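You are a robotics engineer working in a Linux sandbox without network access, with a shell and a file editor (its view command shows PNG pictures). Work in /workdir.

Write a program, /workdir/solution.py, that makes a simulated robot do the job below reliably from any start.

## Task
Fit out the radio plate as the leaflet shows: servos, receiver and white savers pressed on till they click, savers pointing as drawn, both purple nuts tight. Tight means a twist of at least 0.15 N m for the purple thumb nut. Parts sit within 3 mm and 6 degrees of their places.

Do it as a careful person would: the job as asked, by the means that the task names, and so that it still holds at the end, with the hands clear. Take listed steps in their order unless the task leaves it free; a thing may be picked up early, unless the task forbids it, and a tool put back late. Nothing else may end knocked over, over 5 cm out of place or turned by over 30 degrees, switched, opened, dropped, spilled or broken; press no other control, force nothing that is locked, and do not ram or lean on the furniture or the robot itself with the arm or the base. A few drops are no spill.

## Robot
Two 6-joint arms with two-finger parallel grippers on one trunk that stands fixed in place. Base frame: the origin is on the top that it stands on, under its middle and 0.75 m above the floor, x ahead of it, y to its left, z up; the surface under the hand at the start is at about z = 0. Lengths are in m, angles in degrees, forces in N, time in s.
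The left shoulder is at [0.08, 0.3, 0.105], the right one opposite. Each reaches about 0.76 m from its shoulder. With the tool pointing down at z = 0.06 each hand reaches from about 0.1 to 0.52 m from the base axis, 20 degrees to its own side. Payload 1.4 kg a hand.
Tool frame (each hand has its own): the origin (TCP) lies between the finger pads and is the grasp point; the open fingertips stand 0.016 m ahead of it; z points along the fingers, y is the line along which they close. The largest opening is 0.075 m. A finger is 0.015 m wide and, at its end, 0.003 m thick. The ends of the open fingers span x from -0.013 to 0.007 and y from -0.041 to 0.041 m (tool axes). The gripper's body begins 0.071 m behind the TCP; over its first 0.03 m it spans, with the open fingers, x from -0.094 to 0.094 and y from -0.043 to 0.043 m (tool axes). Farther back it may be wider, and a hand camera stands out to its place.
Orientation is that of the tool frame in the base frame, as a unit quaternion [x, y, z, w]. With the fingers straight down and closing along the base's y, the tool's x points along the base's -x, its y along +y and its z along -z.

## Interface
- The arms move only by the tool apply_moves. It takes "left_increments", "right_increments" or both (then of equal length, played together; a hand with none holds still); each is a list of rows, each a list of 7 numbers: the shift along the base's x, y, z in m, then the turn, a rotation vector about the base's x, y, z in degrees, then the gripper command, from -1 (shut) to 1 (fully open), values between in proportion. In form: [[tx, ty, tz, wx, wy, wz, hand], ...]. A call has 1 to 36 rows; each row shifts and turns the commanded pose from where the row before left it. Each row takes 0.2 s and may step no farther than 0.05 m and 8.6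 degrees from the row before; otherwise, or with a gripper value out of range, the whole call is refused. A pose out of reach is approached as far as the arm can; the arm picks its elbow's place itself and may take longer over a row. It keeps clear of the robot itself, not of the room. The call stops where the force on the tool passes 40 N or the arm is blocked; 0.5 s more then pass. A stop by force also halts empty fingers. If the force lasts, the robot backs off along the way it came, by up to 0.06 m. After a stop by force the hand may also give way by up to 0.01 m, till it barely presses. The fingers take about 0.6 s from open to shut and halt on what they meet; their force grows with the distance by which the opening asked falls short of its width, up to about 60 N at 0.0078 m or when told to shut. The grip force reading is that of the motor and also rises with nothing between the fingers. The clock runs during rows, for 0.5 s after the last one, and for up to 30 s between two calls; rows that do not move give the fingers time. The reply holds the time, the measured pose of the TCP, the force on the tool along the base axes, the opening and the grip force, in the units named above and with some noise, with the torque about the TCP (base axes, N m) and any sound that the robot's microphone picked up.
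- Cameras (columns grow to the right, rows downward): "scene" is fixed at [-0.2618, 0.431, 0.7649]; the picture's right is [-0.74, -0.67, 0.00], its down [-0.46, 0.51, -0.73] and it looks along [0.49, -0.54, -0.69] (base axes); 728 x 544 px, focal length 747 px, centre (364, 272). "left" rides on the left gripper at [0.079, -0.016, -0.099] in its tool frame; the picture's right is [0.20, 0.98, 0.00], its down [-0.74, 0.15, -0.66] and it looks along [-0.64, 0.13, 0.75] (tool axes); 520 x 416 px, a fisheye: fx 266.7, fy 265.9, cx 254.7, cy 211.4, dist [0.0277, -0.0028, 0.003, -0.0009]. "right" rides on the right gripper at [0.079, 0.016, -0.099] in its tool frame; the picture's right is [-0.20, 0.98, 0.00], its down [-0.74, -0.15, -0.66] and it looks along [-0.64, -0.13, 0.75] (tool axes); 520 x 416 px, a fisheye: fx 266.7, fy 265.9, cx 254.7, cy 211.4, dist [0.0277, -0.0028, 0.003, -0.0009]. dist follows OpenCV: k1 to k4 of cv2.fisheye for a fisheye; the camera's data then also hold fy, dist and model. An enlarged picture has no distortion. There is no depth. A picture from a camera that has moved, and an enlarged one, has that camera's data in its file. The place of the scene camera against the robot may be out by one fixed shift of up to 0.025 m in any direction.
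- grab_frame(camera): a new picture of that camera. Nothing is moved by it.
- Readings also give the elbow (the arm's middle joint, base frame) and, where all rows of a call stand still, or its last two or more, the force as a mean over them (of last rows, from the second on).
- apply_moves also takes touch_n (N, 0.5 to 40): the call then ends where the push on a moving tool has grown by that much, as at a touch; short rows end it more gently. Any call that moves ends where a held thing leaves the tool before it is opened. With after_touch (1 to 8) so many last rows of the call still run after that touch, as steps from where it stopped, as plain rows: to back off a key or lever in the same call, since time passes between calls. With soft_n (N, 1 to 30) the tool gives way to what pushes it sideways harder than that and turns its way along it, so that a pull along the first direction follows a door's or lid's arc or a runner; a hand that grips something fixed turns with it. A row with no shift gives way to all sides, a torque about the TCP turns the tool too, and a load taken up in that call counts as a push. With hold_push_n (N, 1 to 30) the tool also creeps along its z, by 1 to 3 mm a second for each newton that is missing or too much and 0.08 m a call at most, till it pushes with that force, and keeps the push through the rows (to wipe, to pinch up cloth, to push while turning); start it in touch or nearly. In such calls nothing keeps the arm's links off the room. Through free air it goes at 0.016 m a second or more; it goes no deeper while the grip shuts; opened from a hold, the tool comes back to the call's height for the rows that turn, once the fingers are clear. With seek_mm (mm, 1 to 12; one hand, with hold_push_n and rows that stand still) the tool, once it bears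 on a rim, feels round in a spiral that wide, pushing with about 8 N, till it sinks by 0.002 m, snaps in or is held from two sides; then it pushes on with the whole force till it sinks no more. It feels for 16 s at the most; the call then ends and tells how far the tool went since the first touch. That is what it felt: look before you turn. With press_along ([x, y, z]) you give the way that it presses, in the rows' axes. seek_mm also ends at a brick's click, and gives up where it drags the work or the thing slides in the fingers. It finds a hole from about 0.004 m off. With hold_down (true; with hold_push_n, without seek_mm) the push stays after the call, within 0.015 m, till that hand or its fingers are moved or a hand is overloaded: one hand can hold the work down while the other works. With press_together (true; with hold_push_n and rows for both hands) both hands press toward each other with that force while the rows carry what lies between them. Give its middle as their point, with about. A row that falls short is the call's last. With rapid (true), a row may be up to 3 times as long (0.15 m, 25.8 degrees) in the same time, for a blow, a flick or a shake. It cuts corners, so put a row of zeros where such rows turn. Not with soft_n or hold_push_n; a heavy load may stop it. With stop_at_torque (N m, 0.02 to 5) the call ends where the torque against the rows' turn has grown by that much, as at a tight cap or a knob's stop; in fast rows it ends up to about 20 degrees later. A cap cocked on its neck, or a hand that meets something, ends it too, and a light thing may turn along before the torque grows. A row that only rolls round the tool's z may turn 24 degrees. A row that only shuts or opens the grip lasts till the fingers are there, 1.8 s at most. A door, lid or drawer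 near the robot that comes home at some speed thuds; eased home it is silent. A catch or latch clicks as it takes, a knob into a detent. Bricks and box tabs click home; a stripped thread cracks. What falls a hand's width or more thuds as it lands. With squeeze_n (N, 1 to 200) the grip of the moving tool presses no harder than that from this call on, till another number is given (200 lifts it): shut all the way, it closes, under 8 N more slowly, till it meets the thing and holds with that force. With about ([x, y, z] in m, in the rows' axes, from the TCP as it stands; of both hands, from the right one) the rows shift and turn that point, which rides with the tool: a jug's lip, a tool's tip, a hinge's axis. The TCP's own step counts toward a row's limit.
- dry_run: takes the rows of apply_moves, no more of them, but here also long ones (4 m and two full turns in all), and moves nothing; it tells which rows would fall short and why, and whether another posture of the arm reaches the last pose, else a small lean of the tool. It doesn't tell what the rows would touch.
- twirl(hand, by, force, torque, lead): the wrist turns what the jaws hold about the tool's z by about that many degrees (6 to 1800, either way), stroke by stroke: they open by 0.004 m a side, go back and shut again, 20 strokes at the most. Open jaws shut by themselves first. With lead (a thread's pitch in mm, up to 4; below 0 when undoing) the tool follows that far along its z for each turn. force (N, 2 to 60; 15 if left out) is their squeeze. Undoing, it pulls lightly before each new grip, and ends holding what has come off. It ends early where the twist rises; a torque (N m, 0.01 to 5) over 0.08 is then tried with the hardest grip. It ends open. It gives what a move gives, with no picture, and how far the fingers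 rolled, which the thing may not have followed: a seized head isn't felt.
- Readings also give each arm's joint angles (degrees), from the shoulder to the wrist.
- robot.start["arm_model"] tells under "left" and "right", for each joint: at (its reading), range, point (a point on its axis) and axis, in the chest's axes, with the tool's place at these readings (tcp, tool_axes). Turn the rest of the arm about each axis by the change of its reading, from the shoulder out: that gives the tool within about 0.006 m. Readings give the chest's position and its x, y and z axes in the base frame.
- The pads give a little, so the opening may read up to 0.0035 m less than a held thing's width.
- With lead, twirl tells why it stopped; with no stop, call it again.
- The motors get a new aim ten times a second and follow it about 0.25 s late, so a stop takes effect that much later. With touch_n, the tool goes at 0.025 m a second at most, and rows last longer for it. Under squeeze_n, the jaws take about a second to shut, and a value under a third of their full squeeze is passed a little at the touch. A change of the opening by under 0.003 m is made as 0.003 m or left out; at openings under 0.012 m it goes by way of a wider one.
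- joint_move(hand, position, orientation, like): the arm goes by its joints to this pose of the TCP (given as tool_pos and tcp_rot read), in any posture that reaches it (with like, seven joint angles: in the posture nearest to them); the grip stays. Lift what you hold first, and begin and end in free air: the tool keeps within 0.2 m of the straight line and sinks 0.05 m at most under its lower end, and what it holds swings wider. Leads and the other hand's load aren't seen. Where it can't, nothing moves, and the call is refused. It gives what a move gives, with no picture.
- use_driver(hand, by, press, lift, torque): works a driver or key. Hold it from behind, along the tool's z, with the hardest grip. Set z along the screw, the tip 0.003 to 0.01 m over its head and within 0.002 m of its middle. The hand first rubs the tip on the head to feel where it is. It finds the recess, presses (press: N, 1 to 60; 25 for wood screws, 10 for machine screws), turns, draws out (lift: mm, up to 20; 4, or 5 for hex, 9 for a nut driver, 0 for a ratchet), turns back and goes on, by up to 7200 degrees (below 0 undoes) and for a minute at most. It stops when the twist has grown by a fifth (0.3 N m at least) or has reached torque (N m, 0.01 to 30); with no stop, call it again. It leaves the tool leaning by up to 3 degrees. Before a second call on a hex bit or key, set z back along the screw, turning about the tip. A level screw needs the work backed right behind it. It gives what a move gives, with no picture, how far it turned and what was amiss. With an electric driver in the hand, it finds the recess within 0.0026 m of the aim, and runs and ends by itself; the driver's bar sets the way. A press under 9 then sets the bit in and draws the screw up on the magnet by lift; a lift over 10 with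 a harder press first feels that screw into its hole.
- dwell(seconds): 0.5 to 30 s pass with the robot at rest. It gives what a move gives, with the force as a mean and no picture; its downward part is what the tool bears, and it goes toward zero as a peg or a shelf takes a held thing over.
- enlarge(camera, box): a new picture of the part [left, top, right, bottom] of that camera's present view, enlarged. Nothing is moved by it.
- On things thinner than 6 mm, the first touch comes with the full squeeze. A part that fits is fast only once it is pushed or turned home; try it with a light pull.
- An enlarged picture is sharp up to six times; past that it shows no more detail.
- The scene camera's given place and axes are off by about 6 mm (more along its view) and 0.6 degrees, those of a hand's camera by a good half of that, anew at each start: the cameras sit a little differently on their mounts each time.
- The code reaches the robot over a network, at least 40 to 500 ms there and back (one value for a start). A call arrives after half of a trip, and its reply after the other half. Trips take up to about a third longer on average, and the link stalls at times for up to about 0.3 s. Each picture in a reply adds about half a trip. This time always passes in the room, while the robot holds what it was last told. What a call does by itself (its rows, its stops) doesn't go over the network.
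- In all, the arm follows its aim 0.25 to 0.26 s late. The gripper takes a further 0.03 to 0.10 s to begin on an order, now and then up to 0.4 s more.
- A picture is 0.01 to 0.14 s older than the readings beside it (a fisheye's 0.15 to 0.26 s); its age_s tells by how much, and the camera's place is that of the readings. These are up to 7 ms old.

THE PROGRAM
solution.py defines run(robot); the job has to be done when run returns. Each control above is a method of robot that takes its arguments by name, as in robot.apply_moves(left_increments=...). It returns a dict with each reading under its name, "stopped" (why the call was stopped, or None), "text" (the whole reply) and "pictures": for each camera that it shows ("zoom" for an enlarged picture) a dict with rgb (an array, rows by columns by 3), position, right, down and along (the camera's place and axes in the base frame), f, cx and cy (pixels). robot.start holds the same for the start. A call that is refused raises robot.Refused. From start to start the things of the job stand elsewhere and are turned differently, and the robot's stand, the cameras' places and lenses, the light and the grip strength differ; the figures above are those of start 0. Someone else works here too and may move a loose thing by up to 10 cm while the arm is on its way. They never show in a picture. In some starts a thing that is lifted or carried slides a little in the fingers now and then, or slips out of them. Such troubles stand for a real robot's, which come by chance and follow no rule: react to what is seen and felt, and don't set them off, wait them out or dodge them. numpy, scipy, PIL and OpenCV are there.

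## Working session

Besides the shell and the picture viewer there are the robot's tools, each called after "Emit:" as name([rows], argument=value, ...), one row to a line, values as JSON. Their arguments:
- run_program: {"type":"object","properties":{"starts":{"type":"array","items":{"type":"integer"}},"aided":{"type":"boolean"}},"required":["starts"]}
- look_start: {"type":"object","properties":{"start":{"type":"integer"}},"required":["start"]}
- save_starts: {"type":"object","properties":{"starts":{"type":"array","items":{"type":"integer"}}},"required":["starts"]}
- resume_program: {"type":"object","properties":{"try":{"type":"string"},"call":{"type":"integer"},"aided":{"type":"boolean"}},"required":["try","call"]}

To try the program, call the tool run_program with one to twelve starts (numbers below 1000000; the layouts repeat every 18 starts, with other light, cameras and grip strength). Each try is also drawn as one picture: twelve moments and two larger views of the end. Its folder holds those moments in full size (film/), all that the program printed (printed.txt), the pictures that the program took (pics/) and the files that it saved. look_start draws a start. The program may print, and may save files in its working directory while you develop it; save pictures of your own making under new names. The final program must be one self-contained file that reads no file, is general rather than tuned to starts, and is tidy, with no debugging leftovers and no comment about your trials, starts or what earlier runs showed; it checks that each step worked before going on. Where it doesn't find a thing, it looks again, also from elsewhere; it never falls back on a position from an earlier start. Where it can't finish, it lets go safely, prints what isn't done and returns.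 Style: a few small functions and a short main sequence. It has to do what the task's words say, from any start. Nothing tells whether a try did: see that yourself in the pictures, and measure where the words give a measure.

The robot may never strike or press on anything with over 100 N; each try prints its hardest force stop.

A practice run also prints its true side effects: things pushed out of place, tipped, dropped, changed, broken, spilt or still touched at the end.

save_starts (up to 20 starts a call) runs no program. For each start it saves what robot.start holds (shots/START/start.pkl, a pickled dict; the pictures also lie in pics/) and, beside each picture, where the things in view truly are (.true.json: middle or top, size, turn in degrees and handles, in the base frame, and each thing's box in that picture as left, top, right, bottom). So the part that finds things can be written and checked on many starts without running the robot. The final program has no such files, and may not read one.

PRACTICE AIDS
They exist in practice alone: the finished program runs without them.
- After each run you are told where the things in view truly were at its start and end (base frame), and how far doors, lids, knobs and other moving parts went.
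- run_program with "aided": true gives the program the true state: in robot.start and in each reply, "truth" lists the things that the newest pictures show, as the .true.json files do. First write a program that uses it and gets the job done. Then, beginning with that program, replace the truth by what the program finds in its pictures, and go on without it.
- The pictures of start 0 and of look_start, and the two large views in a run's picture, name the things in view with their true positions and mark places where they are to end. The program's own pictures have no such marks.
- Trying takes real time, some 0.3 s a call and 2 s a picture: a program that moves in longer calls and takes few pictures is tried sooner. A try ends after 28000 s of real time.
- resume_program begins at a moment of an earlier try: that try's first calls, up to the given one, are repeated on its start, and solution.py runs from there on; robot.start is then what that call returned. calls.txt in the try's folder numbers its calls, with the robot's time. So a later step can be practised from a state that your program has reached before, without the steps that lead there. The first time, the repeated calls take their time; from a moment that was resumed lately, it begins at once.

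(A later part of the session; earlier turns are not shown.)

Emit:
run_program(starts=[400,401,402,403,404,405,406,407,408,409,410,411])

```text
start 400: the program ran to its end; ended at 1799 s after 821 calls; force stops 0; side effects: none; picture: runs/056_start400/film.png
truly, at the start (base frame, m): radio plate middle [0.209, -0.138, 0.045], turned 1.0 degrees; orange battery pack middle [0.409, -0.134, 0.015], turned 153.0 degrees; yellow battery bar middle [0.224, -0.33, 0.004], turned -97.0 degrees; blue servo middle [0.11, -0.006, 0.01], turned -34.0 degrees; white servo saver middle [0.444, 0.062, 0.006], turned 45.0 degrees; red servo middle [0.556, 0.098, 0.01], turned 126.0 degrees; white servo saver middle [0.342, -0.001, 0.006], turned 134.0 degrees; green receiver middle [0.351, -0.261, 0.009], turned -67.0 degrees; purple thumb nut middle [0.466, -0.113, 0.008], turned -86.0 degrees; purple thumb nut middle [0.368, -0.195, 0.008], turned 74.0 degrees; intake trumpet middle [0.409, 0.273, 0.021], turned -90.0 degrees; intake trumpet middle [0.405, 0.325, 0.021], turned -90.0 degrees; intake trumpet middle [0.405, 0.221, 0.021], turned -90.0 degrees; brass thumb nut middle [0.47, 0.31, 0.008], turned -90.0 degrees; cylinder head middle [0.324, 0.25, 0.017], turned -90.0 degrees; brass thumb nut middle [0.47, 0.245, 0.008], turned -90.0 degrees
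truly, at the end (base frame, m): radio plate middle [0.209, -0.139, 0.045], turned 0.0 degrees; orange battery pack middle [0.275, -0.139, 0.057], turned -180.0 degrees; yellow battery bar middle [0.275, -0.138, 0.076], turned 0.0 degrees; blue servo middle [0.135, -0.139, 0.038], turned 0.0 degrees; white servo saver middle [0.179, -0.157, 0.062], turned 1.0 degrees; red servo middle [0.179, -0.139, 0.038], turned 0.0 degrees; white servo saver middle [0.135, -0.157, 0.062], turned 0.0 degrees; green receiver middle [0.223, -0.139, 0.052], turned 0.0 degrees; purple thumb nut middle [0.275, -0.103, 0.087], turned -120.0 degrees; purple thumb nut middle [0.275, -0.173, 0.087], turned 122.0 degrees; cylinder head middle [0.324, 0.25, 0.017], turned -90.0 degrees; intake trumpet middle [0.409, 0.273, 0.021], turned -90.0 degrees; intake trumpet middle [0.405, 0.221, 0.021], turned -90.0 degrees; intake trumpet middle [0.409, 0.169, 0.021], turned -90.0 degrees; brass thumb nut middle [0.47, 0.31, 0.008], turned -90.0 degrees; brass thumb nut middle [0.47, 0.245, 0.008], turned -90.0 degrees
Setback with the speed servo: it does not lie as it did.
Setback with the receiver: something is in the way.
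The radio plate is fitted out.

start 401: the program ran to its end; ended at 1712 s after 755 calls; force stops 0; side effects: none; picture: runs/056_start401/film.png
truly, at the start (base frame, m): radio plate middle [0.36, -0.178, 0.045], turned -7.0 degrees; orange battery pack middle [0.259, 0.005, 0.015], turned 75.0 degrees; yellow battery bar middle [0.269, -0.325, 0.004], turned -80.0 degrees; blue servo middle [0.155, -0.254, 0.01], turned 55.0 degrees; white servo saver middle [0.508, 0.143, 0.006], turned -149.0 degrees; red servo middle [0.164, 0.027, 0.01], turned -117.0 degrees; white servo saver middle [0.269, 0.067, 0.006], turned -15.0 degrees; green receiver middle [0.412, 0.06, 0.009], turned 144.0 degrees; purple thumb nut middle [0.357, -0.321, 0.008], turned 139.0 degrees; purple thumb nut middle [0.381, -0.079, 0.008], turned -14.0 degrees; intake trumpet middle [0.355, 0.271, 0.021], turned -90.0 degrees; intake trumpet middle [0.359, 0.323, 0.021], turned -90.0 degrees; brass thumb nut middle [0.42, 0.295, 0.008], turned -90.0 degrees; intake trumpet middle [0.359, 0.219, 0.021], turned -90.0 degrees; brass thumb nut middle [0.42, 0.36, 0.008], turned -90.0 degrees; intake trumpet middle [0.355, 0.375, 0.021], turned -90.0 degrees
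truly, at the end (base frame, m): radio plate middle [0.36, -0.177, 0.045], turned -8.0 degrees; orange battery pack middle [0.425, -0.186, 0.057], turned -8.0 degrees; yellow battery bar middle [0.425, -0.186, 0.076], turned -8.0 degrees; blue servo middle [0.286, -0.167, 0.038], turned -8.0 degrees; white servo saver middle [0.327, -0.191, 0.062], turned -8.0 degrees; red servo middle [0.33, -0.173, 0.038], turned -8.0 degrees; white servo saver middle [0.284, -0.185, 0.062], turned -8.0 degrees; green receiver middle [0.374, -0.179, 0.052], turned -8.0 degrees; purple thumb nut middle [0.43, -0.151, 0.087], turned -157.0 degrees; purple thumb nut middle [0.42, -0.221, 0.087], turned 50.0 degrees; cylinder head middle [0.274, 0.3, 0.017], turned -90.0 degrees; intake trumpet middle [0.355, 0.271, 0.021], turned -90.0 degrees; intake trumpet middle [0.359, 0.323, 0.021], turned -90.0 degrees; intake trumpet middle [0.355, 0.375, 0.021], turned -90.0 degrees; brass thumb nut middle [0.42, 0.295, 0.008], turned -90.0 degrees; brass thumb nut middle [0.42, 0.36, 0.008], turned -90.0 degrees
Setback with the speed saver: something is in the way.
The radio plate is fitted out.

start 402: the program ran to its end; ended at 1900 s after 931 calls; force stops 0; side effects: none; picture: runs/056_start402/film.png
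truly, at the start (base frame, m): radio plate middle [0.227, -0.108, 0.045], turned -96.0 degrees; orange battery pack middle [0.421, -0.133, 0.015], turned 96.0 degrees; yellow battery bar middle [0.396, -0.286, 0.004], turned -129.0 degrees; blue servo middle [0.096, 0.069, 0.01], turned 58.0 degrees; white servo saver middle [0.299, 0.053, 0.006], turned 53.0 degrees; red servo middle [0.207, 0.074, 0.01], turned 45.0 degrees; white servo saver middle [0.366, 0.126, 0.006], turned -132.0 degrees; green receiver middle [0.155, 0.212, 0.009], turned -147.0 degrees; purple thumb nut middle [0.456, 0.092, 0.008], turned 74.0 degrees; purple thumb nut middle [0.41, 0.034, 0.008], turned 87.0 degrees; intake trumpet middle [0.355, 0.271, 0.021], turned -90.0 degrees; brass thumb nut middle [0.42, 0.295, 0.008], turned -90.0 degrees; intake trumpet middle [0.359, 0.323, 0.021], turned -90.0 degrees; brass thumb nut middle [0.42, 0.36, 0.008], turned -90.0 degrees; intake trumpet middle [0.359, 0.219, 0.021], turned -90.0 degrees; intake trumpet middle [0.355, 0.375, 0.021], turned -90.0 degrees
truly, at the end (base frame, m): radio plate middle [0.227, -0.108, 0.045], turned -97.0 degrees; orange battery pack middle [0.22, -0.173, 0.057], turned 83.0 degrees; yellow battery bar middle [0.22, -0.173, 0.076], turned -97.0 degrees; blue servo middle [0.236, -0.034, 0.038], turned -97.0 degrees; white servo saver middle [0.218, -0.033, 0.062], turned -94.0 degrees; red servo middle [0.231, -0.078, 0.038], turned -97.0 degrees; white servo saver middle [0.213, -0.076, 0.062], turned -96.0 degrees; green receiver middle [0.226, -0.122, 0.052], turned -97.0 degrees; purple thumb nut middle [0.185, -0.17, 0.087], turned 126.0 degrees; purple thumb nut middle [0.255, -0.178, 0.087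], turned -116.0 degrees; intake trumpet middle [0.355, 0.271, 0.021], turned -90.0 degrees; intake trumpet middle [0.359, 0.323, 0.021], turned -90.0 degrees; cylinder head middle [0.274, 0.3, 0.017], turned -90.0 degrees; intake trumpet middle [0.359, 0.219, 0.021], turned -90.0 degrees; brass thumb nut middle [0.42, 0.295, 0.008], turned -90.0 degrees; radio plate leaflet middle [0.593, -0.084, 0.133], turned -89.0 degrees
The radio plate is fitted out.

start 403: the program ran to its end; ended at 1541 s after 716 calls; force stops 0; side effects: none; picture: runs/056_start403/film.png
truly, at the start (base frame, m): radio plate middle [0.25, -0.103, 0.045], turned -140.0 degrees; orange battery pack middle [0.373, -0.255, 0.015], turned -46.0 degrees; yellow battery bar middle [0.201, -0.351, 0.004], turned -103.0 degrees; blue servo middle [0.453, -0.249, 0.01], turned 63.0 degrees; white servo saver middle [0.39, -0.089, 0.006], turned -15.0 degrees; red servo middle [0.37, 0.071, 0.01], turned -157.0 degrees; white servo saver middle [0.305, 0.069, 0.006], turned -76.0 degrees; green receiver middle [0.464, -0.072, 0.009], turned 169.0 degrees; purple thumb nut middle [0.232, -0.284, 0.008], turned -56.0 degrees; purple thumb nut middle [0.432, 0.002, 0.008], turned -25.0 degrees; intake trumpet middle [0.409, 0.273, 0.021], turned -90.0 degrees; intake trumpet middle [0.405, 0.325, 0.021], turned -90.0 degrees; intake trumpet middle [0.405, 0.221, 0.021], turned -90.0 degrees; brass thumb nut middle [0.47, 0.31, 0.008], turned -90.0 degrees; cylinder head middle [0.324, 0.25, 0.017], turned -90.0 degrees; brass thumb nut middle [0.47, 0.245, 0.008], turned -90.0 degrees
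truly, at the end (base frame, m): radio plate middle [0.251, -0.104, 0.045], turned -139.0 degrees; orange battery pack middle [0.202, -0.147, 0.057], turned 41.0 degrees; yellow battery bar middle [0.201, -0.146, 0.076], turned -139.0 degrees; blue servo middle [0.307, -0.055, 0.038], turned -139.0 degrees; white servo saver middle [0.262, -0.07, 0.062], turned -140.0 degrees; red servo middle [0.274, -0.084, 0.038], turned -139.0 degrees; white servo saver middle [0.295, -0.041, 0.062], turned -140.0 degrees; green receiver middle [0.241, -0.113, 0.052], turned -139.0 degrees; purple thumb nut middle [0.224, -0.173, 0.087], turned 115.0 degrees; purple thumb nut middle [0.178, -0.12, 0.087], turned 80.0 degrees; intake trumpet middle [0.409, 0.273, 0.021], turned -90.0 degrees; intake trumpet middle [0.405, 0.325, 0.021], turned -90.0 degrees; intake trumpet middle [0.405, 0.221, 0.021], turned -90.0 degrees; brass thumb nut middle [0.47, 0.31, 0.008], turned -90.0 degrees; cylinder head middle [0.324, 0.25, 0.017], turned -90.0 degrees; brass thumb nut middle [0.47, 0.245, 0.008], turned -90.0 degrees
Setback with the steering servo: it does not lie as it did.
The radio plate is fitted out.

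start 404: the program ran to its end; ended at 1417 s after 694 calls; force stops 0; side effects: none; picture: runs/056_start404/film.png
truly, at the start (base frame, m): radio plate middle [0.348, -0.185, 0.045], turned 82.0 degrees; orange battery pack middle [0.164, -0.349, 0.015], turned -145.0 degrees; yellow battery bar middle [0.188, -0.531, 0.004], turned -100.0 degrees; blue servo middle [0.336, -0.376, 0.01], turned 18.0 degrees; white servo saver middle [0.428, -0.325, 0.006], turned 67.0 degrees; red servo middle [0.461, -0.187, 0.01], turned 59.0 degrees; white servo saver middle [0.245, -0.164, 0.006], turned 92.0 degrees; green receiver middle [0.458, -0.572, 0.009], turned 74.0 degrees; purple thumb nut middle [0.364, -0.588, 0.008], turned -172.0 degrees; purple thumb nut middle [0.481, -0.409, 0.008], turned -31.0 degrees; camshaft middle [0.45, 0.27, 0.019], turned -90.0 degrees; engine crankcase middle [0.345, 0.27, 0.07], turned -90.0 degrees; crankshaft middle [0.487, 0.269, 0.025], turned -90.0 degrees; wooden shaft rest middle [0.47, 0.27, 0.015], turned -90.0 degrees; intake trumpet middle [0.405, 0.125, 0.021], turned -90.0 degrees; brass thumb nut middle [0.47, 0.11, 0.008], turned -90.0 degrees
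truly, at the end (base frame, m): radio plate middle [0.354, -0.179, 0.045], turned 80.0 degrees; orange battery pack middle [0.365, -0.114, 0.057], turned -100.0 degrees; yellow battery bar middle [0.365, -0.114, 0.076], turned -100.0 degrees; blue servo middle [0.341, -0.252, 0.038], turned 80.0 degrees; white servo saver middle [0.359, -0.255, 0.062], turned 80.0 degrees; red servo middle [0.349, -0.209, 0.038], turned 80.0 degrees; white servo saver middle [0.367, -0.212, 0.062], turned 80.0 degrees; green receiver middle [0.356, -0.166, 0.052], turned 80.0 degrees; purple thumb nut middle [0.4, -0.121, 0.087], turned -96.0 degrees; purple thumb nut middle [0.331, -0.108, 0.087], turned -32.0 degrees; camshaft middle [0.45, 0.27, 0.019], turned -90.0 degrees; engine crankcase middle [0.345, 0.27, 0.07], turned -90.0 degrees; crankshaft middle [0.487, 0.269, 0.025], turned -90.0 degrees; wooden shaft rest middle [0.47, 0.27, 0.015], turned -90.0 degrees; intake trumpet middle [0.405, 0.125, 0.021], turned -90.0 degrees; cam cover middle [0.47, 0.48, 0.012], turned -90.0 degrees
Setback with the steering servo: it does not lie as it did.
The radio plate is fitted out.

start 405: the program ran to its end; ended at 1446 s after 667 calls; force stops 0; side effects: none; picture: runs/056_start405/film.png
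truly, at the start (base frame, m): radio plate middle [0.321, -0.248, 0.045], turned 177.0 degrees; orange battery pack middle [0.468, -0.401, 0.015], turned -6.0 degrees; yellow battery bar middle [0.364, -0.362, 0.004], turned -114.0 degrees; blue servo middle [0.092, -0.091, 0.01], turned -25.0 degrees; white servo saver middle [0.498, -0.144, 0.006], turned -166.0 degrees; red servo middle [0.504, 0.067, 0.01], turned 0.0 degrees; white servo saver middle [0.414, -0.041, 0.006], turned 81.0 degrees; green receiver middle [0.427, -0.127, 0.009], turned -101.0 degrees; purple thumb nut middle [0.503, -0.274, 0.008], turned -144.0 degrees; purple thumb nut middle [0.397, -0.473, 0.008], turned 168.0 degrees; intake trumpet middle [0.405, 0.225, 0.021], turned -90.0 degrees; camshaft middle [0.45, 0.37, 0.019], turned -90.0 degrees; engine crankcase middle [0.345, 0.37, 0.07], turned -90.0 degrees; crankshaft middle [0.487, 0.369, 0.025], turned -90.0 degrees; brass thumb nut middle [0.47, 0.21, 0.008], turned -90.0 degrees; intake trumpet middle [0.409, 0.173, 0.021], turned -90.0 degrees
truly, at the end (base frame, m): radio plate middle [0.32, -0.25, 0.045], turned 176.0 degrees; orange battery pack middle [0.255, -0.245, 0.057], turned 176.0 degrees; yellow battery bar middle [0.255, -0.245, 0.076], turned -4.0 degrees; blue servo middle [0.394, -0.255, 0.038], turned 176.0 degrees; white servo saver middle [0.352, -0.234, 0.062], turned 175.0 degrees; red servo middle [0.35, -0.252, 0.038], turned 176.0 degrees; white servo saver middle [0.396, -0.237, 0.062], turned 176.0 degrees; green receiver middle [0.307, -0.249, 0.052], turned 175.0 degrees; purple thumb nut middle [0.252, -0.28, 0.087], turned -172.0 degrees; purple thumb nut middle [0.257, -0.21, 0.087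], turned -112.0 degrees; intake trumpet middle [0.405, 0.225, 0.021], turned -90.0 degrees; camshaft middle [0.45, 0.37, 0.019], turned -90.0 degrees; engine crankcase middle [0.345, 0.37, 0.07], turned -90.0 degrees; crankshaft middle [0.487, 0.369, 0.025], turned -90.0 degrees; brass thumb nut middle [0.47, 0.21, 0.008], turned -90.0 degrees; wooden shaft rest middle [0.47, 0.37, 0.015], turned -90.0 degrees
The radio plate is fitted out.

start 406: the program ran to its end; ended at 1454 s after 908 calls; force stops 0; side effects: none; picture: runs/056_start406/film.png
truly, at the start (base frame, m): radio plate middle [0.204, -0.16, 0.045], turned 8.0 degrees; orange battery pack middle [0.186, -0.293, 0.015], turned 47.0 degrees; yellow battery bar middle [0.288, -0.328, 0.004], turned -81.0 degrees; blue servo middle [0.266, 0.081, 0.01], turned -37.0 degrees; white servo saver middle [0.45, -0.173, 0.006], turned -172.0 degrees; red servo middle [0.37, 0.096, 0.01], turned -111.0 degrees; white servo saver middle [0.337, -0.124, 0.006], turned 10.0 degrees; green receiver middle [0.291, -0.045, 0.009], turned 0.0 degrees; purple thumb nut middle [0.397, -0.19, 0.008], turned -174.0 degrees; purple thumb nut middle [0.342, -0.248, 0.008], turned -151.0 degrees; intake trumpet middle [0.409, 0.273, 0.021], turned -90.0 degrees; intake trumpet middle [0.405, 0.325, 0.021], turned -90.0 degrees; intake trumpet middle [0.405, 0.221, 0.021], turned -90.0 degrees; brass thumb nut middle [0.47, 0.31, 0.008], turned -90.0 degrees; cylinder head middle [0.324, 0.25, 0.017], turned -90.0 degrees; brass thumb nut middle [0.47, 0.245, 0.008], turned -90.0 degrees
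truly, at the end (base frame, m): radio plate middle [0.204, -0.16, 0.045], turned 8.0 degrees; orange battery pack middle [0.186, -0.293, 0.015], turned 47.0 degrees; yellow battery bar middle [0.288, -0.328, 0.004], turned -81.0 degrees; blue servo middle [0.13, -0.171, 0.038], turned 8.0 degrees; white servo saver middle [0.45, -0.173, 0.006], turned -172.0 degrees; red servo middle [0.253, -0.035, 0.02], turned -43.0 degrees; white servo saver middle [0.337, -0.124, 0.006], turned 10.0 degrees; green receiver middle [0.291, -0.046, 0.009], turned 1.0 degrees; purple thumb nut middle [0.397, -0.19, 0.008], turned -174.0 degrees; purple thumb nut middle [0.342, -0.248, 0.008], turned -151.0 degrees; cylinder head middle [0.324, 0.25, 0.017], turned -90.0 degrees; intake trumpet middle [0.405, 0.325, 0.021], turned -90.0 degrees; intake trumpet middle [0.409, 0.273, 0.021], turned -90.0 degrees; intake trumpet middle [0.405, 0.221, 0.021], turned -90.0 degrees; intake trumpet middle [0.409, 0.169, 0.021], turned -90.0 degrees; brass thumb nut middle [0.47, 0.31, 0.008], turned -90.0 degrees
Setback with the speed servo: a move was cut short.
Setback with the speed servo: it does not lie as it did.
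Setback with the speed servo: it is not to be found.
Setback with the speed servo: it is not to be found.
Setback with the speed servo: it is not to be found.
Setback with the speed servo: it is not to be found.
Setback with the speed servo: it is not to be found.
Setback with the speed servo: it does not lie as it did.
Setback with the speed servo: it is not to be found.
Setback with the speed servo: it is not to be found.
Setback with the speed servo: it is not to be found.
Setback with the speed servo: it is not to be found.
Setback with the speed servo: it is not to be found.
Setback with the speed servo: the grasp missed.
Setback with the speed servo: the grasp missed.
Setback with the speed servo: the grasp missed.
Setback with the speed servo: something is in the way.
Setback with the speed servo: the grasp missed.
Setback with the speed servo: something is in the way.
Setback with the speed servo: something is in the way.
Not done (too many setbacks): the speed servo, the receiver, the battery, the battery bar, the first nut, the second nut, tightening the nuts, the steering saver, the speed saver.

start 407: the program ran to its end; ended at 633 s after 417 calls; force stops 0; side effects: none; picture: runs/056_start407/film.png
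truly, at the start (base frame, m): radio plate middle [0.254, -0.073, 0.045], turned -94.0 degrees; orange battery pack middle [0.352, -0.278, 0.015], turned 15.0 degrees; yellow battery bar middle [0.181, -0.223, 0.004], turned -60.0 degrees; blue servo middle [0.225, 0.177, 0.01], turned -145.0 degrees; white servo saver middle [0.163, -0.021, 0.006], turned 148.0 degrees; red servo middle [0.382, -0.015, 0.01], turned 115.0 degrees; white servo saver middle [0.397, 0.045, 0.006], turned -74.0 degrees; green receiver middle [0.463, 0.214, 0.009], turned -150.0 degrees; purple thumb nut middle [0.285, -0.225, 0.008], turned 158.0 degrees; purple thumb nut middle [0.405, -0.089, 0.008], turned 50.0 degrees; intake trumpet middle [0.355, 0.271, 0.021], turned -90.0 degrees; intake trumpet middle [0.359, 0.323, 0.021], turned -90.0 degrees; brass thumb nut middle [0.42, 0.295, 0.008], turned -90.0 degrees; intake trumpet middle [0.359, 0.219, 0.021], turned -90.0 degrees; brass thumb nut middle [0.42, 0.36, 0.008], turned -90.0 degrees; intake trumpet middle [0.355, 0.375, 0.021], turned -90.0 degrees
truly, at the end (base frame, m): radio plate middle [0.254, -0.073, 0.045], turned -94.0 degrees; orange battery pack middle [0.249, -0.138, 0.058], turned -94.0 degrees; yellow battery bar middle [0.181, -0.223, 0.004], turned -60.0 degrees; blue servo middle [0.26, 0.001, 0.038], turned -94.0 degrees; white servo saver middle [0.163, -0.021, 0.006], turned 148.0 degrees; red servo middle [0.257, -0.043, 0.038], turned -94.0 degrees; white servo saver middle [0.397, 0.045, 0.006], turned -74.0 degrees; purple thumb nut middle [0.285, -0.225, 0.008], turned 158.0 degrees; purple thumb nut middle [0.405, -0.089, 0.008], turned 50.0 degrees; radio plate leaflet middle [0.594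, -0.053, 0.133], turned -91.0 degrees
Setback with the battery bar: a move was cut short.
Setback with the battery bar: a move was cut short.
Setback with the battery bar: a move was cut short.
Setback with the battery bar: a move was cut short.
Setback with the battery bar: a move was cut short.
Setback with the battery bar: a move was cut short.
Setback with the battery bar: a move was cut short.
Setback with the battery bar: a move was cut short.
Setback with the battery bar: a move was cut short.
Setback with the battery bar: a move was cut short.
Setback with the battery bar: a move was cut short.
Setback with the battery bar: a move was cut short.
Setback with the battery bar: a move was cut short.
Setback with the battery bar: a move was cut short.
Setback with the battery bar: a move was cut short.
Setback with the battery bar: a move was cut short.
Setback with the battery bar: a move was cut short.
Setback with the battery bar: a move was cut short.
Setback with the battery bar: a move was cut short.
Setback with the battery bar: a move was cut short.
Not done (too many setbacks): the battery bar, the first nut, the second nut, tightening the nuts, the steering saver, the speed saver.

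start 408: the program ran to its end; ended at 1571 s after 687 calls; force stops 0; side effects: none; picture: runs/056_start408/film.png
truly, at the start (base frame, m): radio plate middle [0.187, -0.089, 0.045], turned -114.0 degrees; orange battery pack middle [0.329, -0.06, 0.015], turned 92.0 degrees; yellow battery bar middle [0.343, -0.348, 0.004], turned -99.0 degrees; blue servo middle [0.325, -0.135, 0.01], turned 28.0 degrees; white servo saver middle [0.42, -0.322, 0.006], turned 78.0 degrees; red servo middle [0.32, 0.078, 0.01], turned 41.0 degrees; white servo saver middle [0.182, 0.067, 0.006], turned -138.0 degrees; green receiver middle [0.36, -0.235, 0.009], turned 0.0 degrees; purple thumb nut middle [0.338, 0.006, 0.008], turned 51.0 degrees; purple thumb nut middle [0.489, -0.354, 0.008], turned 131.0 degrees; intake trumpet middle [0.409, 0.273, 0.021], turned -90.0 degrees; intake trumpet middle [0.405, 0.325, 0.021], turned -90.0 degrees; intake trumpet middle [0.405, 0.221, 0.021], turned -90.0 degrees; brass thumb nut middle [0.47, 0.31, 0.008], turned -90.0 degrees; cylinder head middle [0.324, 0.25, 0.017], turned -90.0 degrees; brass thumb nut middle [0.47, 0.245, 0.008], turned -90.0 degrees
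truly, at the end (base frame, m): radio plate middle [0.188, -0.09, 0.045], turned -114.0 degrees; orange battery pack middle [0.16, -0.15, 0.057], turned -115.0 degrees; yellow battery bar middle [0.16, -0.15, 0.076], turned -114.0 degrees; blue servo middle [0.218, -0.023, 0.038], turned -114.0 degrees; white servo saver middle [0.183, -0.055, 0.062], turned -115.0 degrees; red servo middle [0.2, -0.063, 0.038], turned -115.0 degrees; white servo saver middle [0.201, -0.015, 0.062], turned -115.0 degrees; green receiver middle [0.182, -0.103, 0.052], turned -115.0 degrees; purple thumb nut middle [0.192, -0.165, 0.087], turned -140.0 degrees; purple thumb nut middle [0.128, -0.136, 0.087], turned -125.0 degrees; intake trumpet middle [0.409, 0.273, 0.021], turned -90.0 degrees; intake trumpet middle [0.405, 0.325, 0.021], turned -90.0 degrees; intake trumpet middle [0.405, 0.221, 0.021], turned -90.0 degrees; brass thumb nut middle [0.47, 0.31, 0.008], turned -90.0 degrees; cylinder head middle [0.324, 0.25, 0.017], turned -90.0 degrees; brass thumb nut middle [0.47, 0.245, 0.008], turned -90.0 degrees
Setback with the steering servo: it does not lie as it did.
Setback with the speed servo: it does not lie as it did.
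The radio plate is fitted out.

start 409: the program ran to its end; ended at 1717 s after 791 calls; force stops 0; side effects: none; picture: runs/056_start409/film.png
truly, at the start (base frame, m): radio plate middle [0.183, -0.081, 0.045], turned -175.0 degrees; orange battery pack middle [0.412, -0.244, 0.015], turned -64.0 degrees; yellow battery bar middle [0.437, -0.307, 0.004], turned -102.0 degrees; blue servo middle [0.494, -0.035, 0.01], turned -65.0 degrees; white servo saver middle [0.282, -0.266, 0.006], turned -49.0 degrees; red servo middle [0.379, 0.055, 0.01], turned -75.0 degrees; white servo saver middle [0.345, -0.059, 0.006], turned 172.0 degrees; green receiver middle [0.472, -0.182, 0.009], turned 110.0 degrees; purple thumb nut middle [0.497, -0.254, 0.008], turned 112.0 degrees; purple thumb nut middle [0.347, -0.175, 0.008], turned -1.0 degrees; intake trumpet middle [0.409, 0.273, 0.021], turned -90.0 degrees; intake trumpet middle [0.405, 0.325, 0.021], turned -90.0 degrees; intake trumpet middle [0.405, 0.221, 0.021], turned -90.0 degrees; brass thumb nut middle [0.47, 0.31, 0.008], turned -90.0 degrees; cylinder head middle [0.324, 0.25, 0.017], turned -90.0 degrees; brass thumb nut middle [0.47, 0.245, 0.008], turned -90.0 degrees
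truly, at the end (base frame, m): radio plate middle [0.182, -0.081, 0.045], turned -175.0 degrees; orange battery pack middle [0.117, -0.087, 0.057], turned 5.0 degrees; yellow battery bar middle [0.117, -0.087, 0.076], turned 5.0 degrees; blue servo middle [0.256, -0.074, 0.038], turned -175.0 degrees; white servo saver middle [0.21, -0.06, 0.062], turned -175.0 degrees; red servo middle [0.212, -0.078, 0.038], turned -175.0 degrees; white servo saver middle [0.254, -0.056, 0.062], turned -175.0 degrees; green receiver middle [0.168, -0.082, 0.052], turned -175.0 degrees; purple thumb nut middle [0.113, -0.052, 0.087], turned 85.0 degrees; purple thumb nut middle [0.119, -0.121, 0.087], turned 10.0 degrees; intake trumpet middle [0.409, 0.273, 0.021], turned -90.0 degrees; intake trumpet middle [0.405, 0.325, 0.021], turned -90.0 degrees; intake trumpet middle [0.405, 0.221, 0.021], turned -90.0 degrees; brass thumb nut middle [0.47, 0.31, 0.008], turned -90.0 degrees; cylinder head middle [0.324, 0.25, 0.017], turned -90.0 degrees; brass thumb nut middle [0.47, 0.245, 0.008], turned -90.0 degrees
The radio plate is fitted out.

start 410: the program ran to its end; ended at 1436 s after 660 calls; force stops 0; side effects: none; picture: runs/056_start410/film.png
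truly, at the start (base frame, m): radio plate middle [0.316, -0.188, 0.045], turned -81.0 degrees; orange battery pack middle [0.17, -0.206, 0.015], turned 44.0 degrees; yellow battery bar middle [0.33, -0.356, 0.004], turned -77.0 degrees; blue servo middle [0.479, -0.212, 0.01], turned -177.0 degrees; white servo saver middle [0.505, -0.069, 0.006], turned 107.0 degrees; red servo middle [0.434, -0.008, 0.01], turned -138.0 degrees; white servo saver middle [0.337, 0.053, 0.006], turned 18.0 degrees; green receiver middle [0.337, -0.032, 0.009], turned -82.0 degrees; purple thumb nut middle [0.408, -0.409, 0.008], turned 96.0 degrees; purple thumb nut middle [0.429, -0.299, 0.008], turned 96.0 degrees; intake trumpet middle [0.405, 0.275, 0.021], turned -90.0 degrees; intake trumpet middle [0.409, 0.223, 0.021], turned -90.0 degrees; brass thumb nut middle [0.47, 0.26, 0.008], turned -90.0 degrees; intake trumpet middle [0.405, 0.171, 0.021], turned -90.0 degrees; cylinder head middle [0.324, 0.2, 0.017], turned -90.0 degrees; brass thumb nut middle [0.47, 0.195, 0.008], turned -90.0 degrees
truly, at the end (base frame, m): radio plate middle [0.316, -0.188, 0.045], turned -81.0 degrees; orange battery pack middle [0.326, -0.254, 0.057], turned 99.0 degrees; yellow battery bar middle [0.325, -0.254, 0.076], turned -81.0 degrees; blue servo middle [0.304, -0.115, 0.038], turned -82.0 degrees; white servo saver middle [0.293, -0.161, 0.062], turned -81.0 degrees; red servo middle [0.311, -0.159, 0.038], turned -82.0 degrees; white servo saver middle [0.286, -0.118, 0.062], turned -82.0 degrees; green receiver middle [0.318, -0.202, 0.052], turned -81.0 degrees; purple thumb nut middle [0.291, -0.259, 0.087], turned 149.0 degrees; purple thumb nut middle [0.36, -0.248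, 0.087], turned -173.0 degrees; intake trumpet middle [0.405, 0.275, 0.021], turned -90.0 degrees; cylinder head middle [0.324, 0.2, 0.017], turned -90.0 degrees; intake trumpet middle [0.409, 0.223, 0.021], turned -90.0 degrees; engine crankcase middle [0.345, 0.42, 0.07], turned -90.0 degrees; intake trumpet middle [0.405, 0.171, 0.021], turned -90.0 degrees; brass thumb nut middle [0.47, 0.26, 0.008], turned -90.0 degrees
The radio plate is fitted out.

start 411: the program ran to its end; ended at 1811 s after 769 calls; force stops 0; side effects: none; picture: runs/056_start411/film.png
truly, at the start (base frame, m): radio plate middle [0.334, -0.134, 0.045], turned -90.0 degrees; orange battery pack middle [0.142, -0.228, 0.015], turned 155.0 degrees; yellow battery bar middle [0.229, -0.369, 0.004], turned -103.0 degrees; blue servo middle [0.431, 0.076, 0.01], turned 29.0 degrees; white servo saver middle [0.421, -0.271, 0.006], turned 35.0 degrees; red servo middle [0.228, -0.184, 0.01], turned -81.0 degrees; white servo saver middle [0.494, -0.18, 0.006], turned 170.0 degrees; green receiver middle [0.176, 0.001, 0.009], turned 4.0 degrees; purple thumb nut middle [0.436, -0.003, 0.008], turned -59.0 degrees; purple thumb nut middle [0.402, -0.345, 0.008], turned -117.0 degrees; intake trumpet middle [0.409, 0.273, 0.021], turned -90.0 degrees; intake trumpet middle [0.405, 0.325, 0.021], turned -90.0 degrees; intake trumpet middle [0.405, 0.221, 0.021], turned -90.0 degrees; brass thumb nut middle [0.47, 0.31, 0.008], turned -90.0 degrees; cylinder head middle [0.324, 0.25, 0.017], turned -90.0 degrees; brass thumb nut middle [0.47, 0.245, 0.008], turned -90.0 degrees
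truly, at the end (base frame, m): radio plate middle [0.334, -0.134, 0.045], turned -91.0 degrees; orange battery pack middle [0.334, -0.2, 0.057], turned 89.0 degrees; yellow battery bar middle [0.334, -0.2, 0.076], turned -91.0 degrees; blue servo middle [0.335, -0.06, 0.038], turned -91.0 degrees; white servo saver middle [0.316, -0.104, 0.062], turned -90.0 degrees; red servo middle [0.334, -0.104, 0.038], turned -91.0 degrees; white servo saver middle [0.317, -0.06, 0.062], turned -90.0 degrees; green receiver middle [0.334, -0.148, 0.052], turned -91.0 degrees; purple thumb nut middle [0.368, -0.2, 0.087], turned -23.0 degrees; purple thumb nut middle [0.298, -0.2, 0.087], turned -25.0 degrees; cylinder head middle [0.324, 0.25, 0.017], turned -90.0 degrees; intake trumpet middle [0.405, 0.221, 0.021], turned -90.0 degrees; intake trumpet middle [0.409, 0.169, 0.021], turned -90.0 degrees; brass thumb nut middle [0.47, 0.31, 0.008], turned -90.0 degrees; brass thumb nut middle [0.47, 0.245, 0.008], turned -90.0 degrees; engine leaflet middle [0.639, 0.47, 0.133], turned -90.0 degrees
Setback with the steering servo: it does not lie as it did.
Setback with the steering servo: it does not lie as it did.
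Setback with the steering saver: it is not in the fingers as it should be.
The radio plate is fitted out.
```

View /workdir/runs/056_start406/film.png

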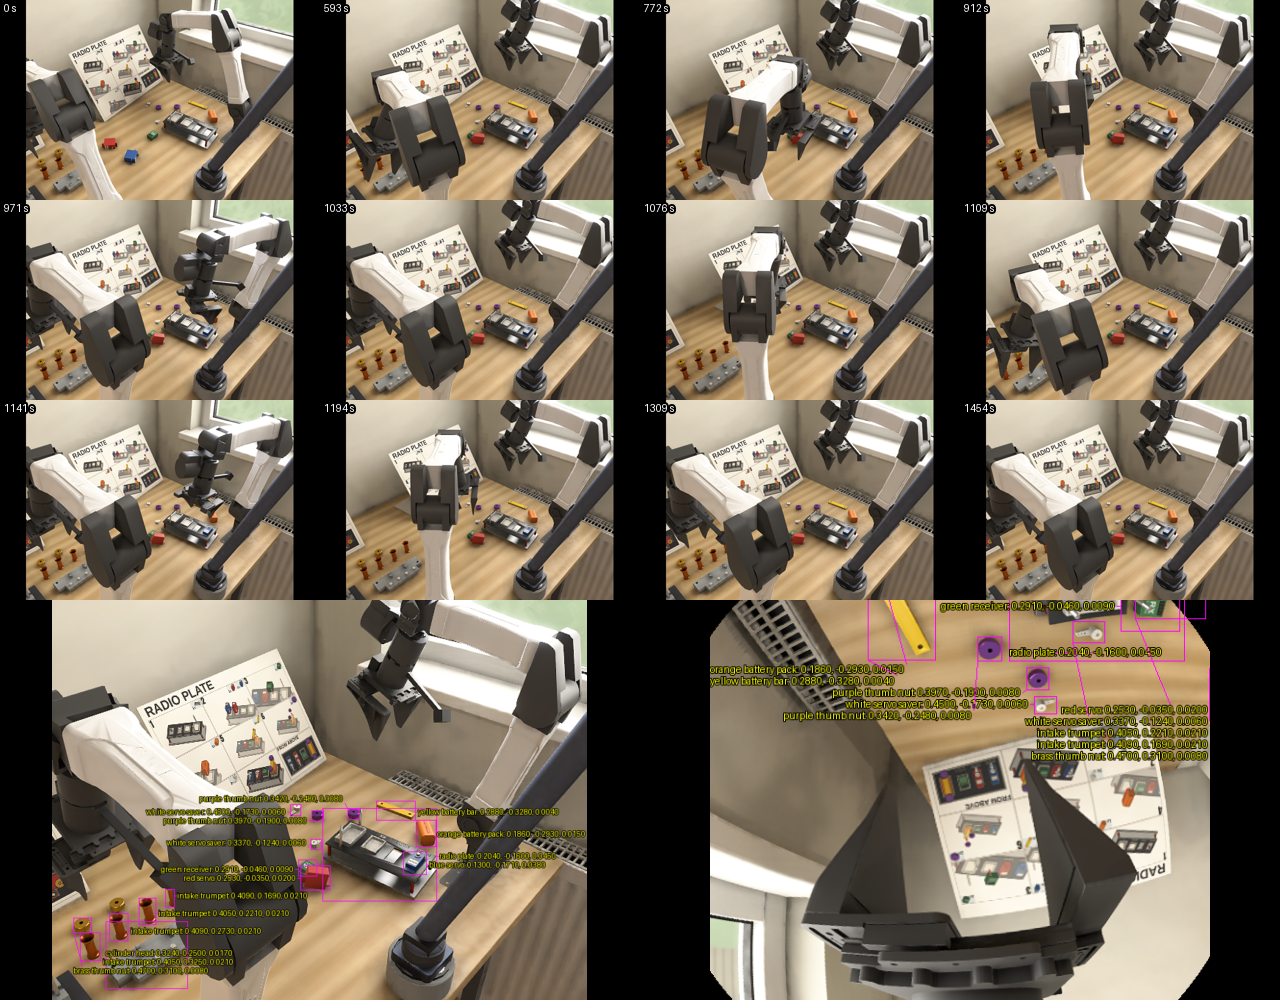

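View /workdir/runs/056_start407/film.png

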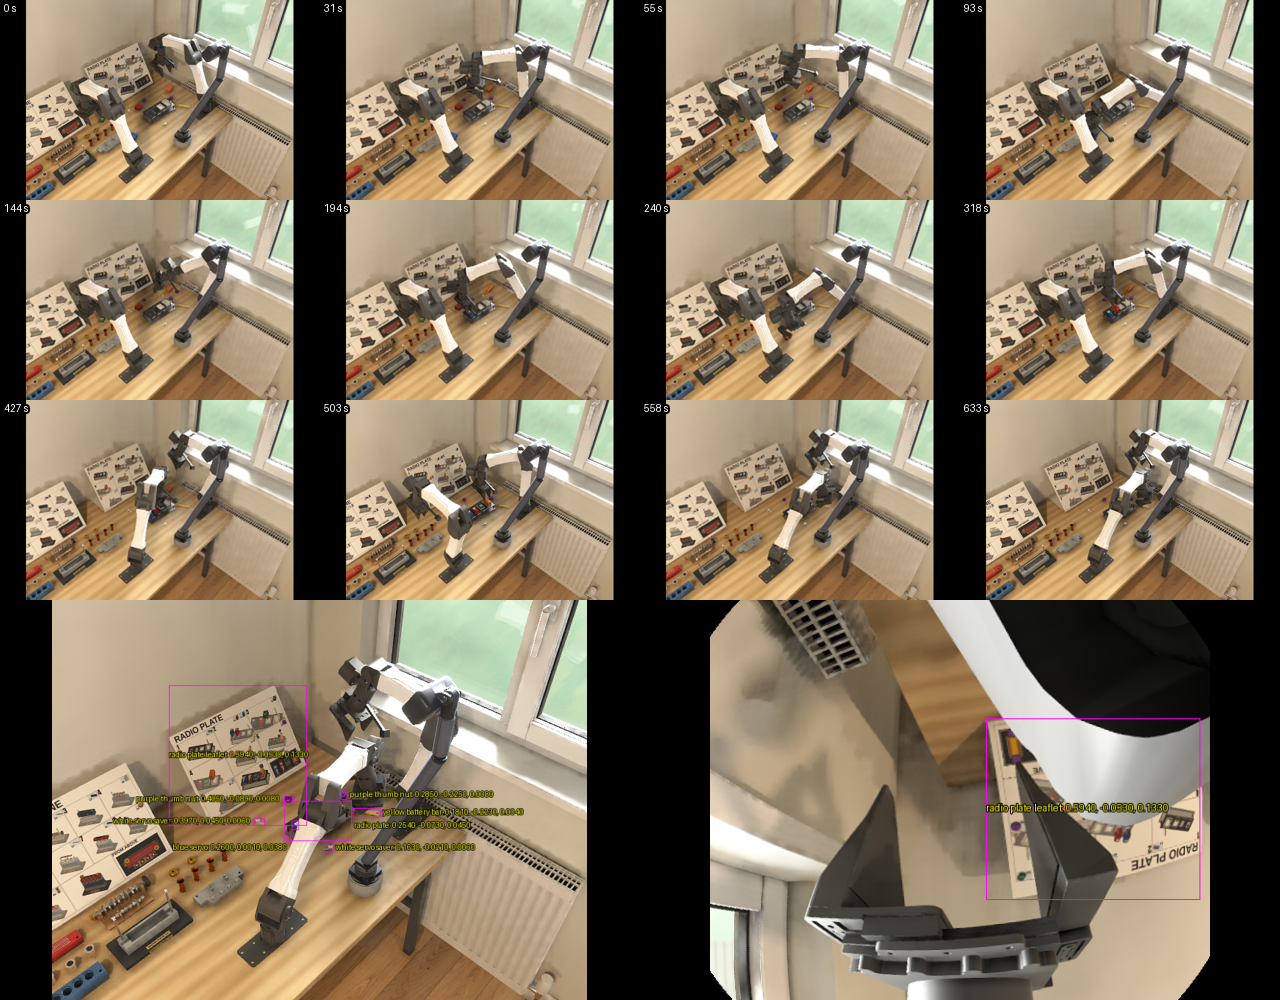

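```bash
cd /workdir; ls runs/056_start407; ls runs/056_start407/pics | wc -l; cat dev.py; awk 'NR>=300 && NR<=360' runs/056_start407/calls.txt
```

```text
calls.txt
film
film.png
pics
printed.txt
solution.py
244
"""Development hooks: logging and overlays."""
import sys,time,os,pickle,traceback; sys.path.insert(0,'/workdir')
import sol
from sol import *
from harness import Log
from PIL import Image
np.set_printoptions(precision=1,suppress=True,linewidth=250)
U=np.r_[[MM]*3,[DEG]*3]
class S: n=0; robot=None; bench=None; step=0; truth={}
def say(*a):
    with open('log.txt','a') as f: print('[%d]'%S.robot.n,*a,file=f)
sol.say=say; sol.U=U
def overlay(tag,view,items,screens=()):
    img=view.rgb.copy()
    for shape,T in items:
        for u in visible_edges(shape,T,view,screens)[1]: cv2.circle(img,tuple(np.round(u*16).astype(int)),10,(0,255,0),-1,cv2.LINE_AA,4)
    cv2.putText(img,'%d %s'%(S.robot.n,tag),(3,16),0,.55,(255,0,255),2)
    os.makedirs('ov',exist_ok=True); Image.fromarray(img).save('ov/%04d_%s.jpg'%(S.robot.n,tag.split()[0]),quality=85)
best={}
_M=Match.__init__
def M(self,sightings,start,prior,expected=None,screens=(),**k):
    _M(self,sightings,start,prior,expected,screens,**k)
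    if 'm' not in best or self.score>best['m'].score: best.update(m=self,s=sightings,screens=screens,n=S.robot.n)
Match.__init__=M
def watch(cls,name,show):
    f=getattr(cls,name)
    def g(*a,**k):
        best.clear(); out=None; t=time.time(); ok=False
        try:
            out=f(*a,**k); ok=True; return out
        finally:
            if 'm' in best:
                m=best['m']; shape,view=best['s'][0]; overlay('%s %.2f'%(name,m.score),view,[(shape,m.pose)],best['screens'])
                if name.startswith('see'):
                    pic={k:v for k,v in S.pic.items() if k!='rgb'}
                    with open('fits.pkl','ab') as f_: pickle.dump(dict(n=S.robot.n,what=name,shape=getattr(shape,'tag','plate'),pic=pic,cam=view.pose,pose=m.pose,score=m.score,plate=a[0].plate,tool=a[1].tool,width=a[1].width),f_)
                say(name,'score %.2f/%d'%(m.score,m.support),show(out,*a) if ok else 'FAILED','%.1fs'%(time.time()-t))
    setattr(cls,name,g)
watch(Arm,'find_mount',lambda o,arm:arm.mount[:3,3]/MM)
watch(Bench,'match_plate',lambda o,b:b.state[18:]/[MM,MM,DEG])
watch(Bench,'identify',lambda o,b,c,part,s:part.name)
watch(Bench,'see_plate',lambda o,b,arm,*a:(gap(b.plate,o)/U,b.state[18:]/[MM,MM,DEG],arm.offsets/DEG,(arm.foot-arm.given_foot)/MM))
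watch(Bench,'see_loose',lambda o,b,arm,part,*a:part.middle/MM)
watch(Bench,'see_held',lambda o,b,arm,part,held:gap(held,o)/U)
watch(Bench,'see_placed',lambda o,*a:'')
_call=Arm.call
PLAIN=('stops so far','left_','right_','chest','t:','right joints','left joints')
def call(self,control,**k):
    if S.robot.n>S.limit: say('CALL LIMIT'); raise Stop()
    r=_call(self,control,**k); extra=[l for l in r['text'].split('\n') if not l.startswith(PLAIN)]
    if extra: say('  >>',control,' | '.join(extra))
    return r
Arm.call=call
def wrap(robot):
    S.robot=Log(robot); return S.robot
def tell(robot,*keys):
    r=robot.grab_frame(camera='scene')
    say('truth',[(t['name'][:9],t['centre'],t['yaw'],t['tilt']) for t in r.get('truth',[]) if t['name'].startswith(keys)])
_View=View.__init__
def V(self,picture,cam):
    _View(self,picture,cam); S.pic=picture
View.__init__=V
_Part=Part.__init__
def P_(self,name,shape,*a,**k):
    _Part(self,name,shape,*a,**k); shape.tag=name.split()[1]
Part.__init__=P_
_off=Carry.offset
def off(self,place):
    o=_off(self,place); say('OFF',self.part.name[:8],o/U,'F',self.arm.reply[self.arm.name+'_contact_force'],'de %.1f'%(self.depth_error/MM)); return o
Carry.offset=off
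_press=Arm.press
def press(self,f):
    T=self.tool; _press(self,f); say('press',f,gap(T,self.tool)/U,self.reply[self.name+'_contact_force'])
Arm.press=press
def mapimg(b,name):
    o=b.obstacles(); img=np.zeros((*GRID_SIZE,3),np.uint8); img[b.bare]=(200,170,110); img[~b.bare]=np.clip(o.unseen[~b.bare,None]*[900,0,0]+60,0,255); img[o.known>0]=(0,0,255)
    Image.fromarray(img[::-1,::-1][60:430,130:800]).save(name)
def checkpoint(tag,b):
    hold=[b.scene,*b.arms]; r=b.scene.robot
    for a in hold: a.robot=None
    pickle.dump(b,open('ck_%s.pkl'%tag,'wb')); say('CHECKPOINT',tag)
    for a in hold: a.robot=r
def restore(robot,run,tag):
    """The bench as saved, with freshly built parts."""
    b=pickle.load(open('/workdir/runs/%s/ck_%s.pkl'%(run,tag),'rb'))
    for a in [b.scene,*b.arms]: a.robot=robot
    return b
_attempt=sol.attempt
def attempt(bench,name,step,*a):
    if S.step==0 and getattr(S,'resume',None):
        old=restore(S.robot,S.resume[0],S.resume[1])
        for p,q in zip(bench.parts,old.parts): p.pose,p.place,p.turned=q.pose,q.place,getattr(q,'turned',0)
        old.parts=bench.parts; bench.__dict__.update(old.__dict__)
    S.step+=1; S.bench=bench
    if getattr(S,'resume',None) and S.step<=S.resume[1]: return
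    if S.step>S.last: raise Stop()
    if S.step in S.skip: return
    say('STEP',S.step,'t',max(x.reply['t'] for x in bench.arms)); _attempt(bench,name,step,*a); checkpoint(S.step,bench)
    if S.step==1:
        mapimg(bench,'map.png'); T=S.robot.start.get('truth',[])
        for p in bench.parts:
            if p.pose is None: say('FOUND',p.name,None); continue
            c=[t for t in T if t['name'].startswith(p.colour)]
            if c:
                t=min(c,key=lambda t:norm(p.middle-t['centre'])); say('FOUND',p.name,(p.middle-t['centre'])/MM,'yaw %d'%((np.arctan2(*p.pose[1::-1,1])/DEG-90-t['yaw']+180)%360-180))
sol.attempt=attempt
class Stop(Exception): pass
def go(robot,last=99,resume=None,skip=(),limit=1100):
    S.last,S.resume,S.skip,S.limit=last,resume,skip,limit
    try: sol.run(wrap(robot))
    except Stop: pass
    except Exception: say(traceback.format_exc()); print(traceback.format_exc()[-600:])
300 542.4 s apply_moves
301 543.2 s joint_move
302 544.2 s apply_moves
303 545.0 s joint_move
304 546.2 s apply_moves
305 547.4 s apply_moves
306 548.2 s joint_move
307 549.2 s apply_moves
308 550.0 s joint_move
309 550.9 s apply_moves
310 551.7 s joint_move
311 552.9 s apply_moves
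312 554.1 s apply_moves
313 554.9 s joint_move
314 555.9 s apply_moves
315 556.6 s joint_move
316 557.6 s apply_moves
317 558.4 s joint_move
318 559.6 s apply_moves
319 560.8 s apply_moves
320 561.6 s joint_move
321 562.6 s apply_moves
322 563.4 s joint_move
323 564.3 s apply_moves
324 565.1 s joint_move
325 566.4 s apply_moves
326 567.6 s apply_moves
327 568.4 s joint_move
328 569.3 s apply_moves
329 570.1 s joint_move
330 571.1 s apply_moves
331 571.9 s joint_move
332 573.1 s apply_moves
333 574.2 s apply_moves
334 575.0 s joint_move
335 576.0 s apply_moves
336 576.8 s joint_move
337 577.9 s apply_moves
338 578.7 s joint_move
339 579.9 s apply_moves
340 581.1 s apply_moves
341 581.8 s joint_move
342 582.8 s apply_moves
343 583.6 s joint_move
344 584.6 s apply_moves
345 585.4 s joint_move
346 586.6 s apply_moves
347 587.8 s apply_moves
348 588.6 s joint_move
349 589.5 s apply_moves
350 590.6 s apply_moves
351 591.9 s apply_moves
352 593.0 s apply_moves
353 594.1 s apply_moves
354 595.1 s apply_moves
355 596.4 s apply_moves
356 597.6 s apply_moves
357 598.6 s apply_moves
358 599.7 s apply_moves
359 601.0 s apply_moves
360 602.1 s apply_moves
```

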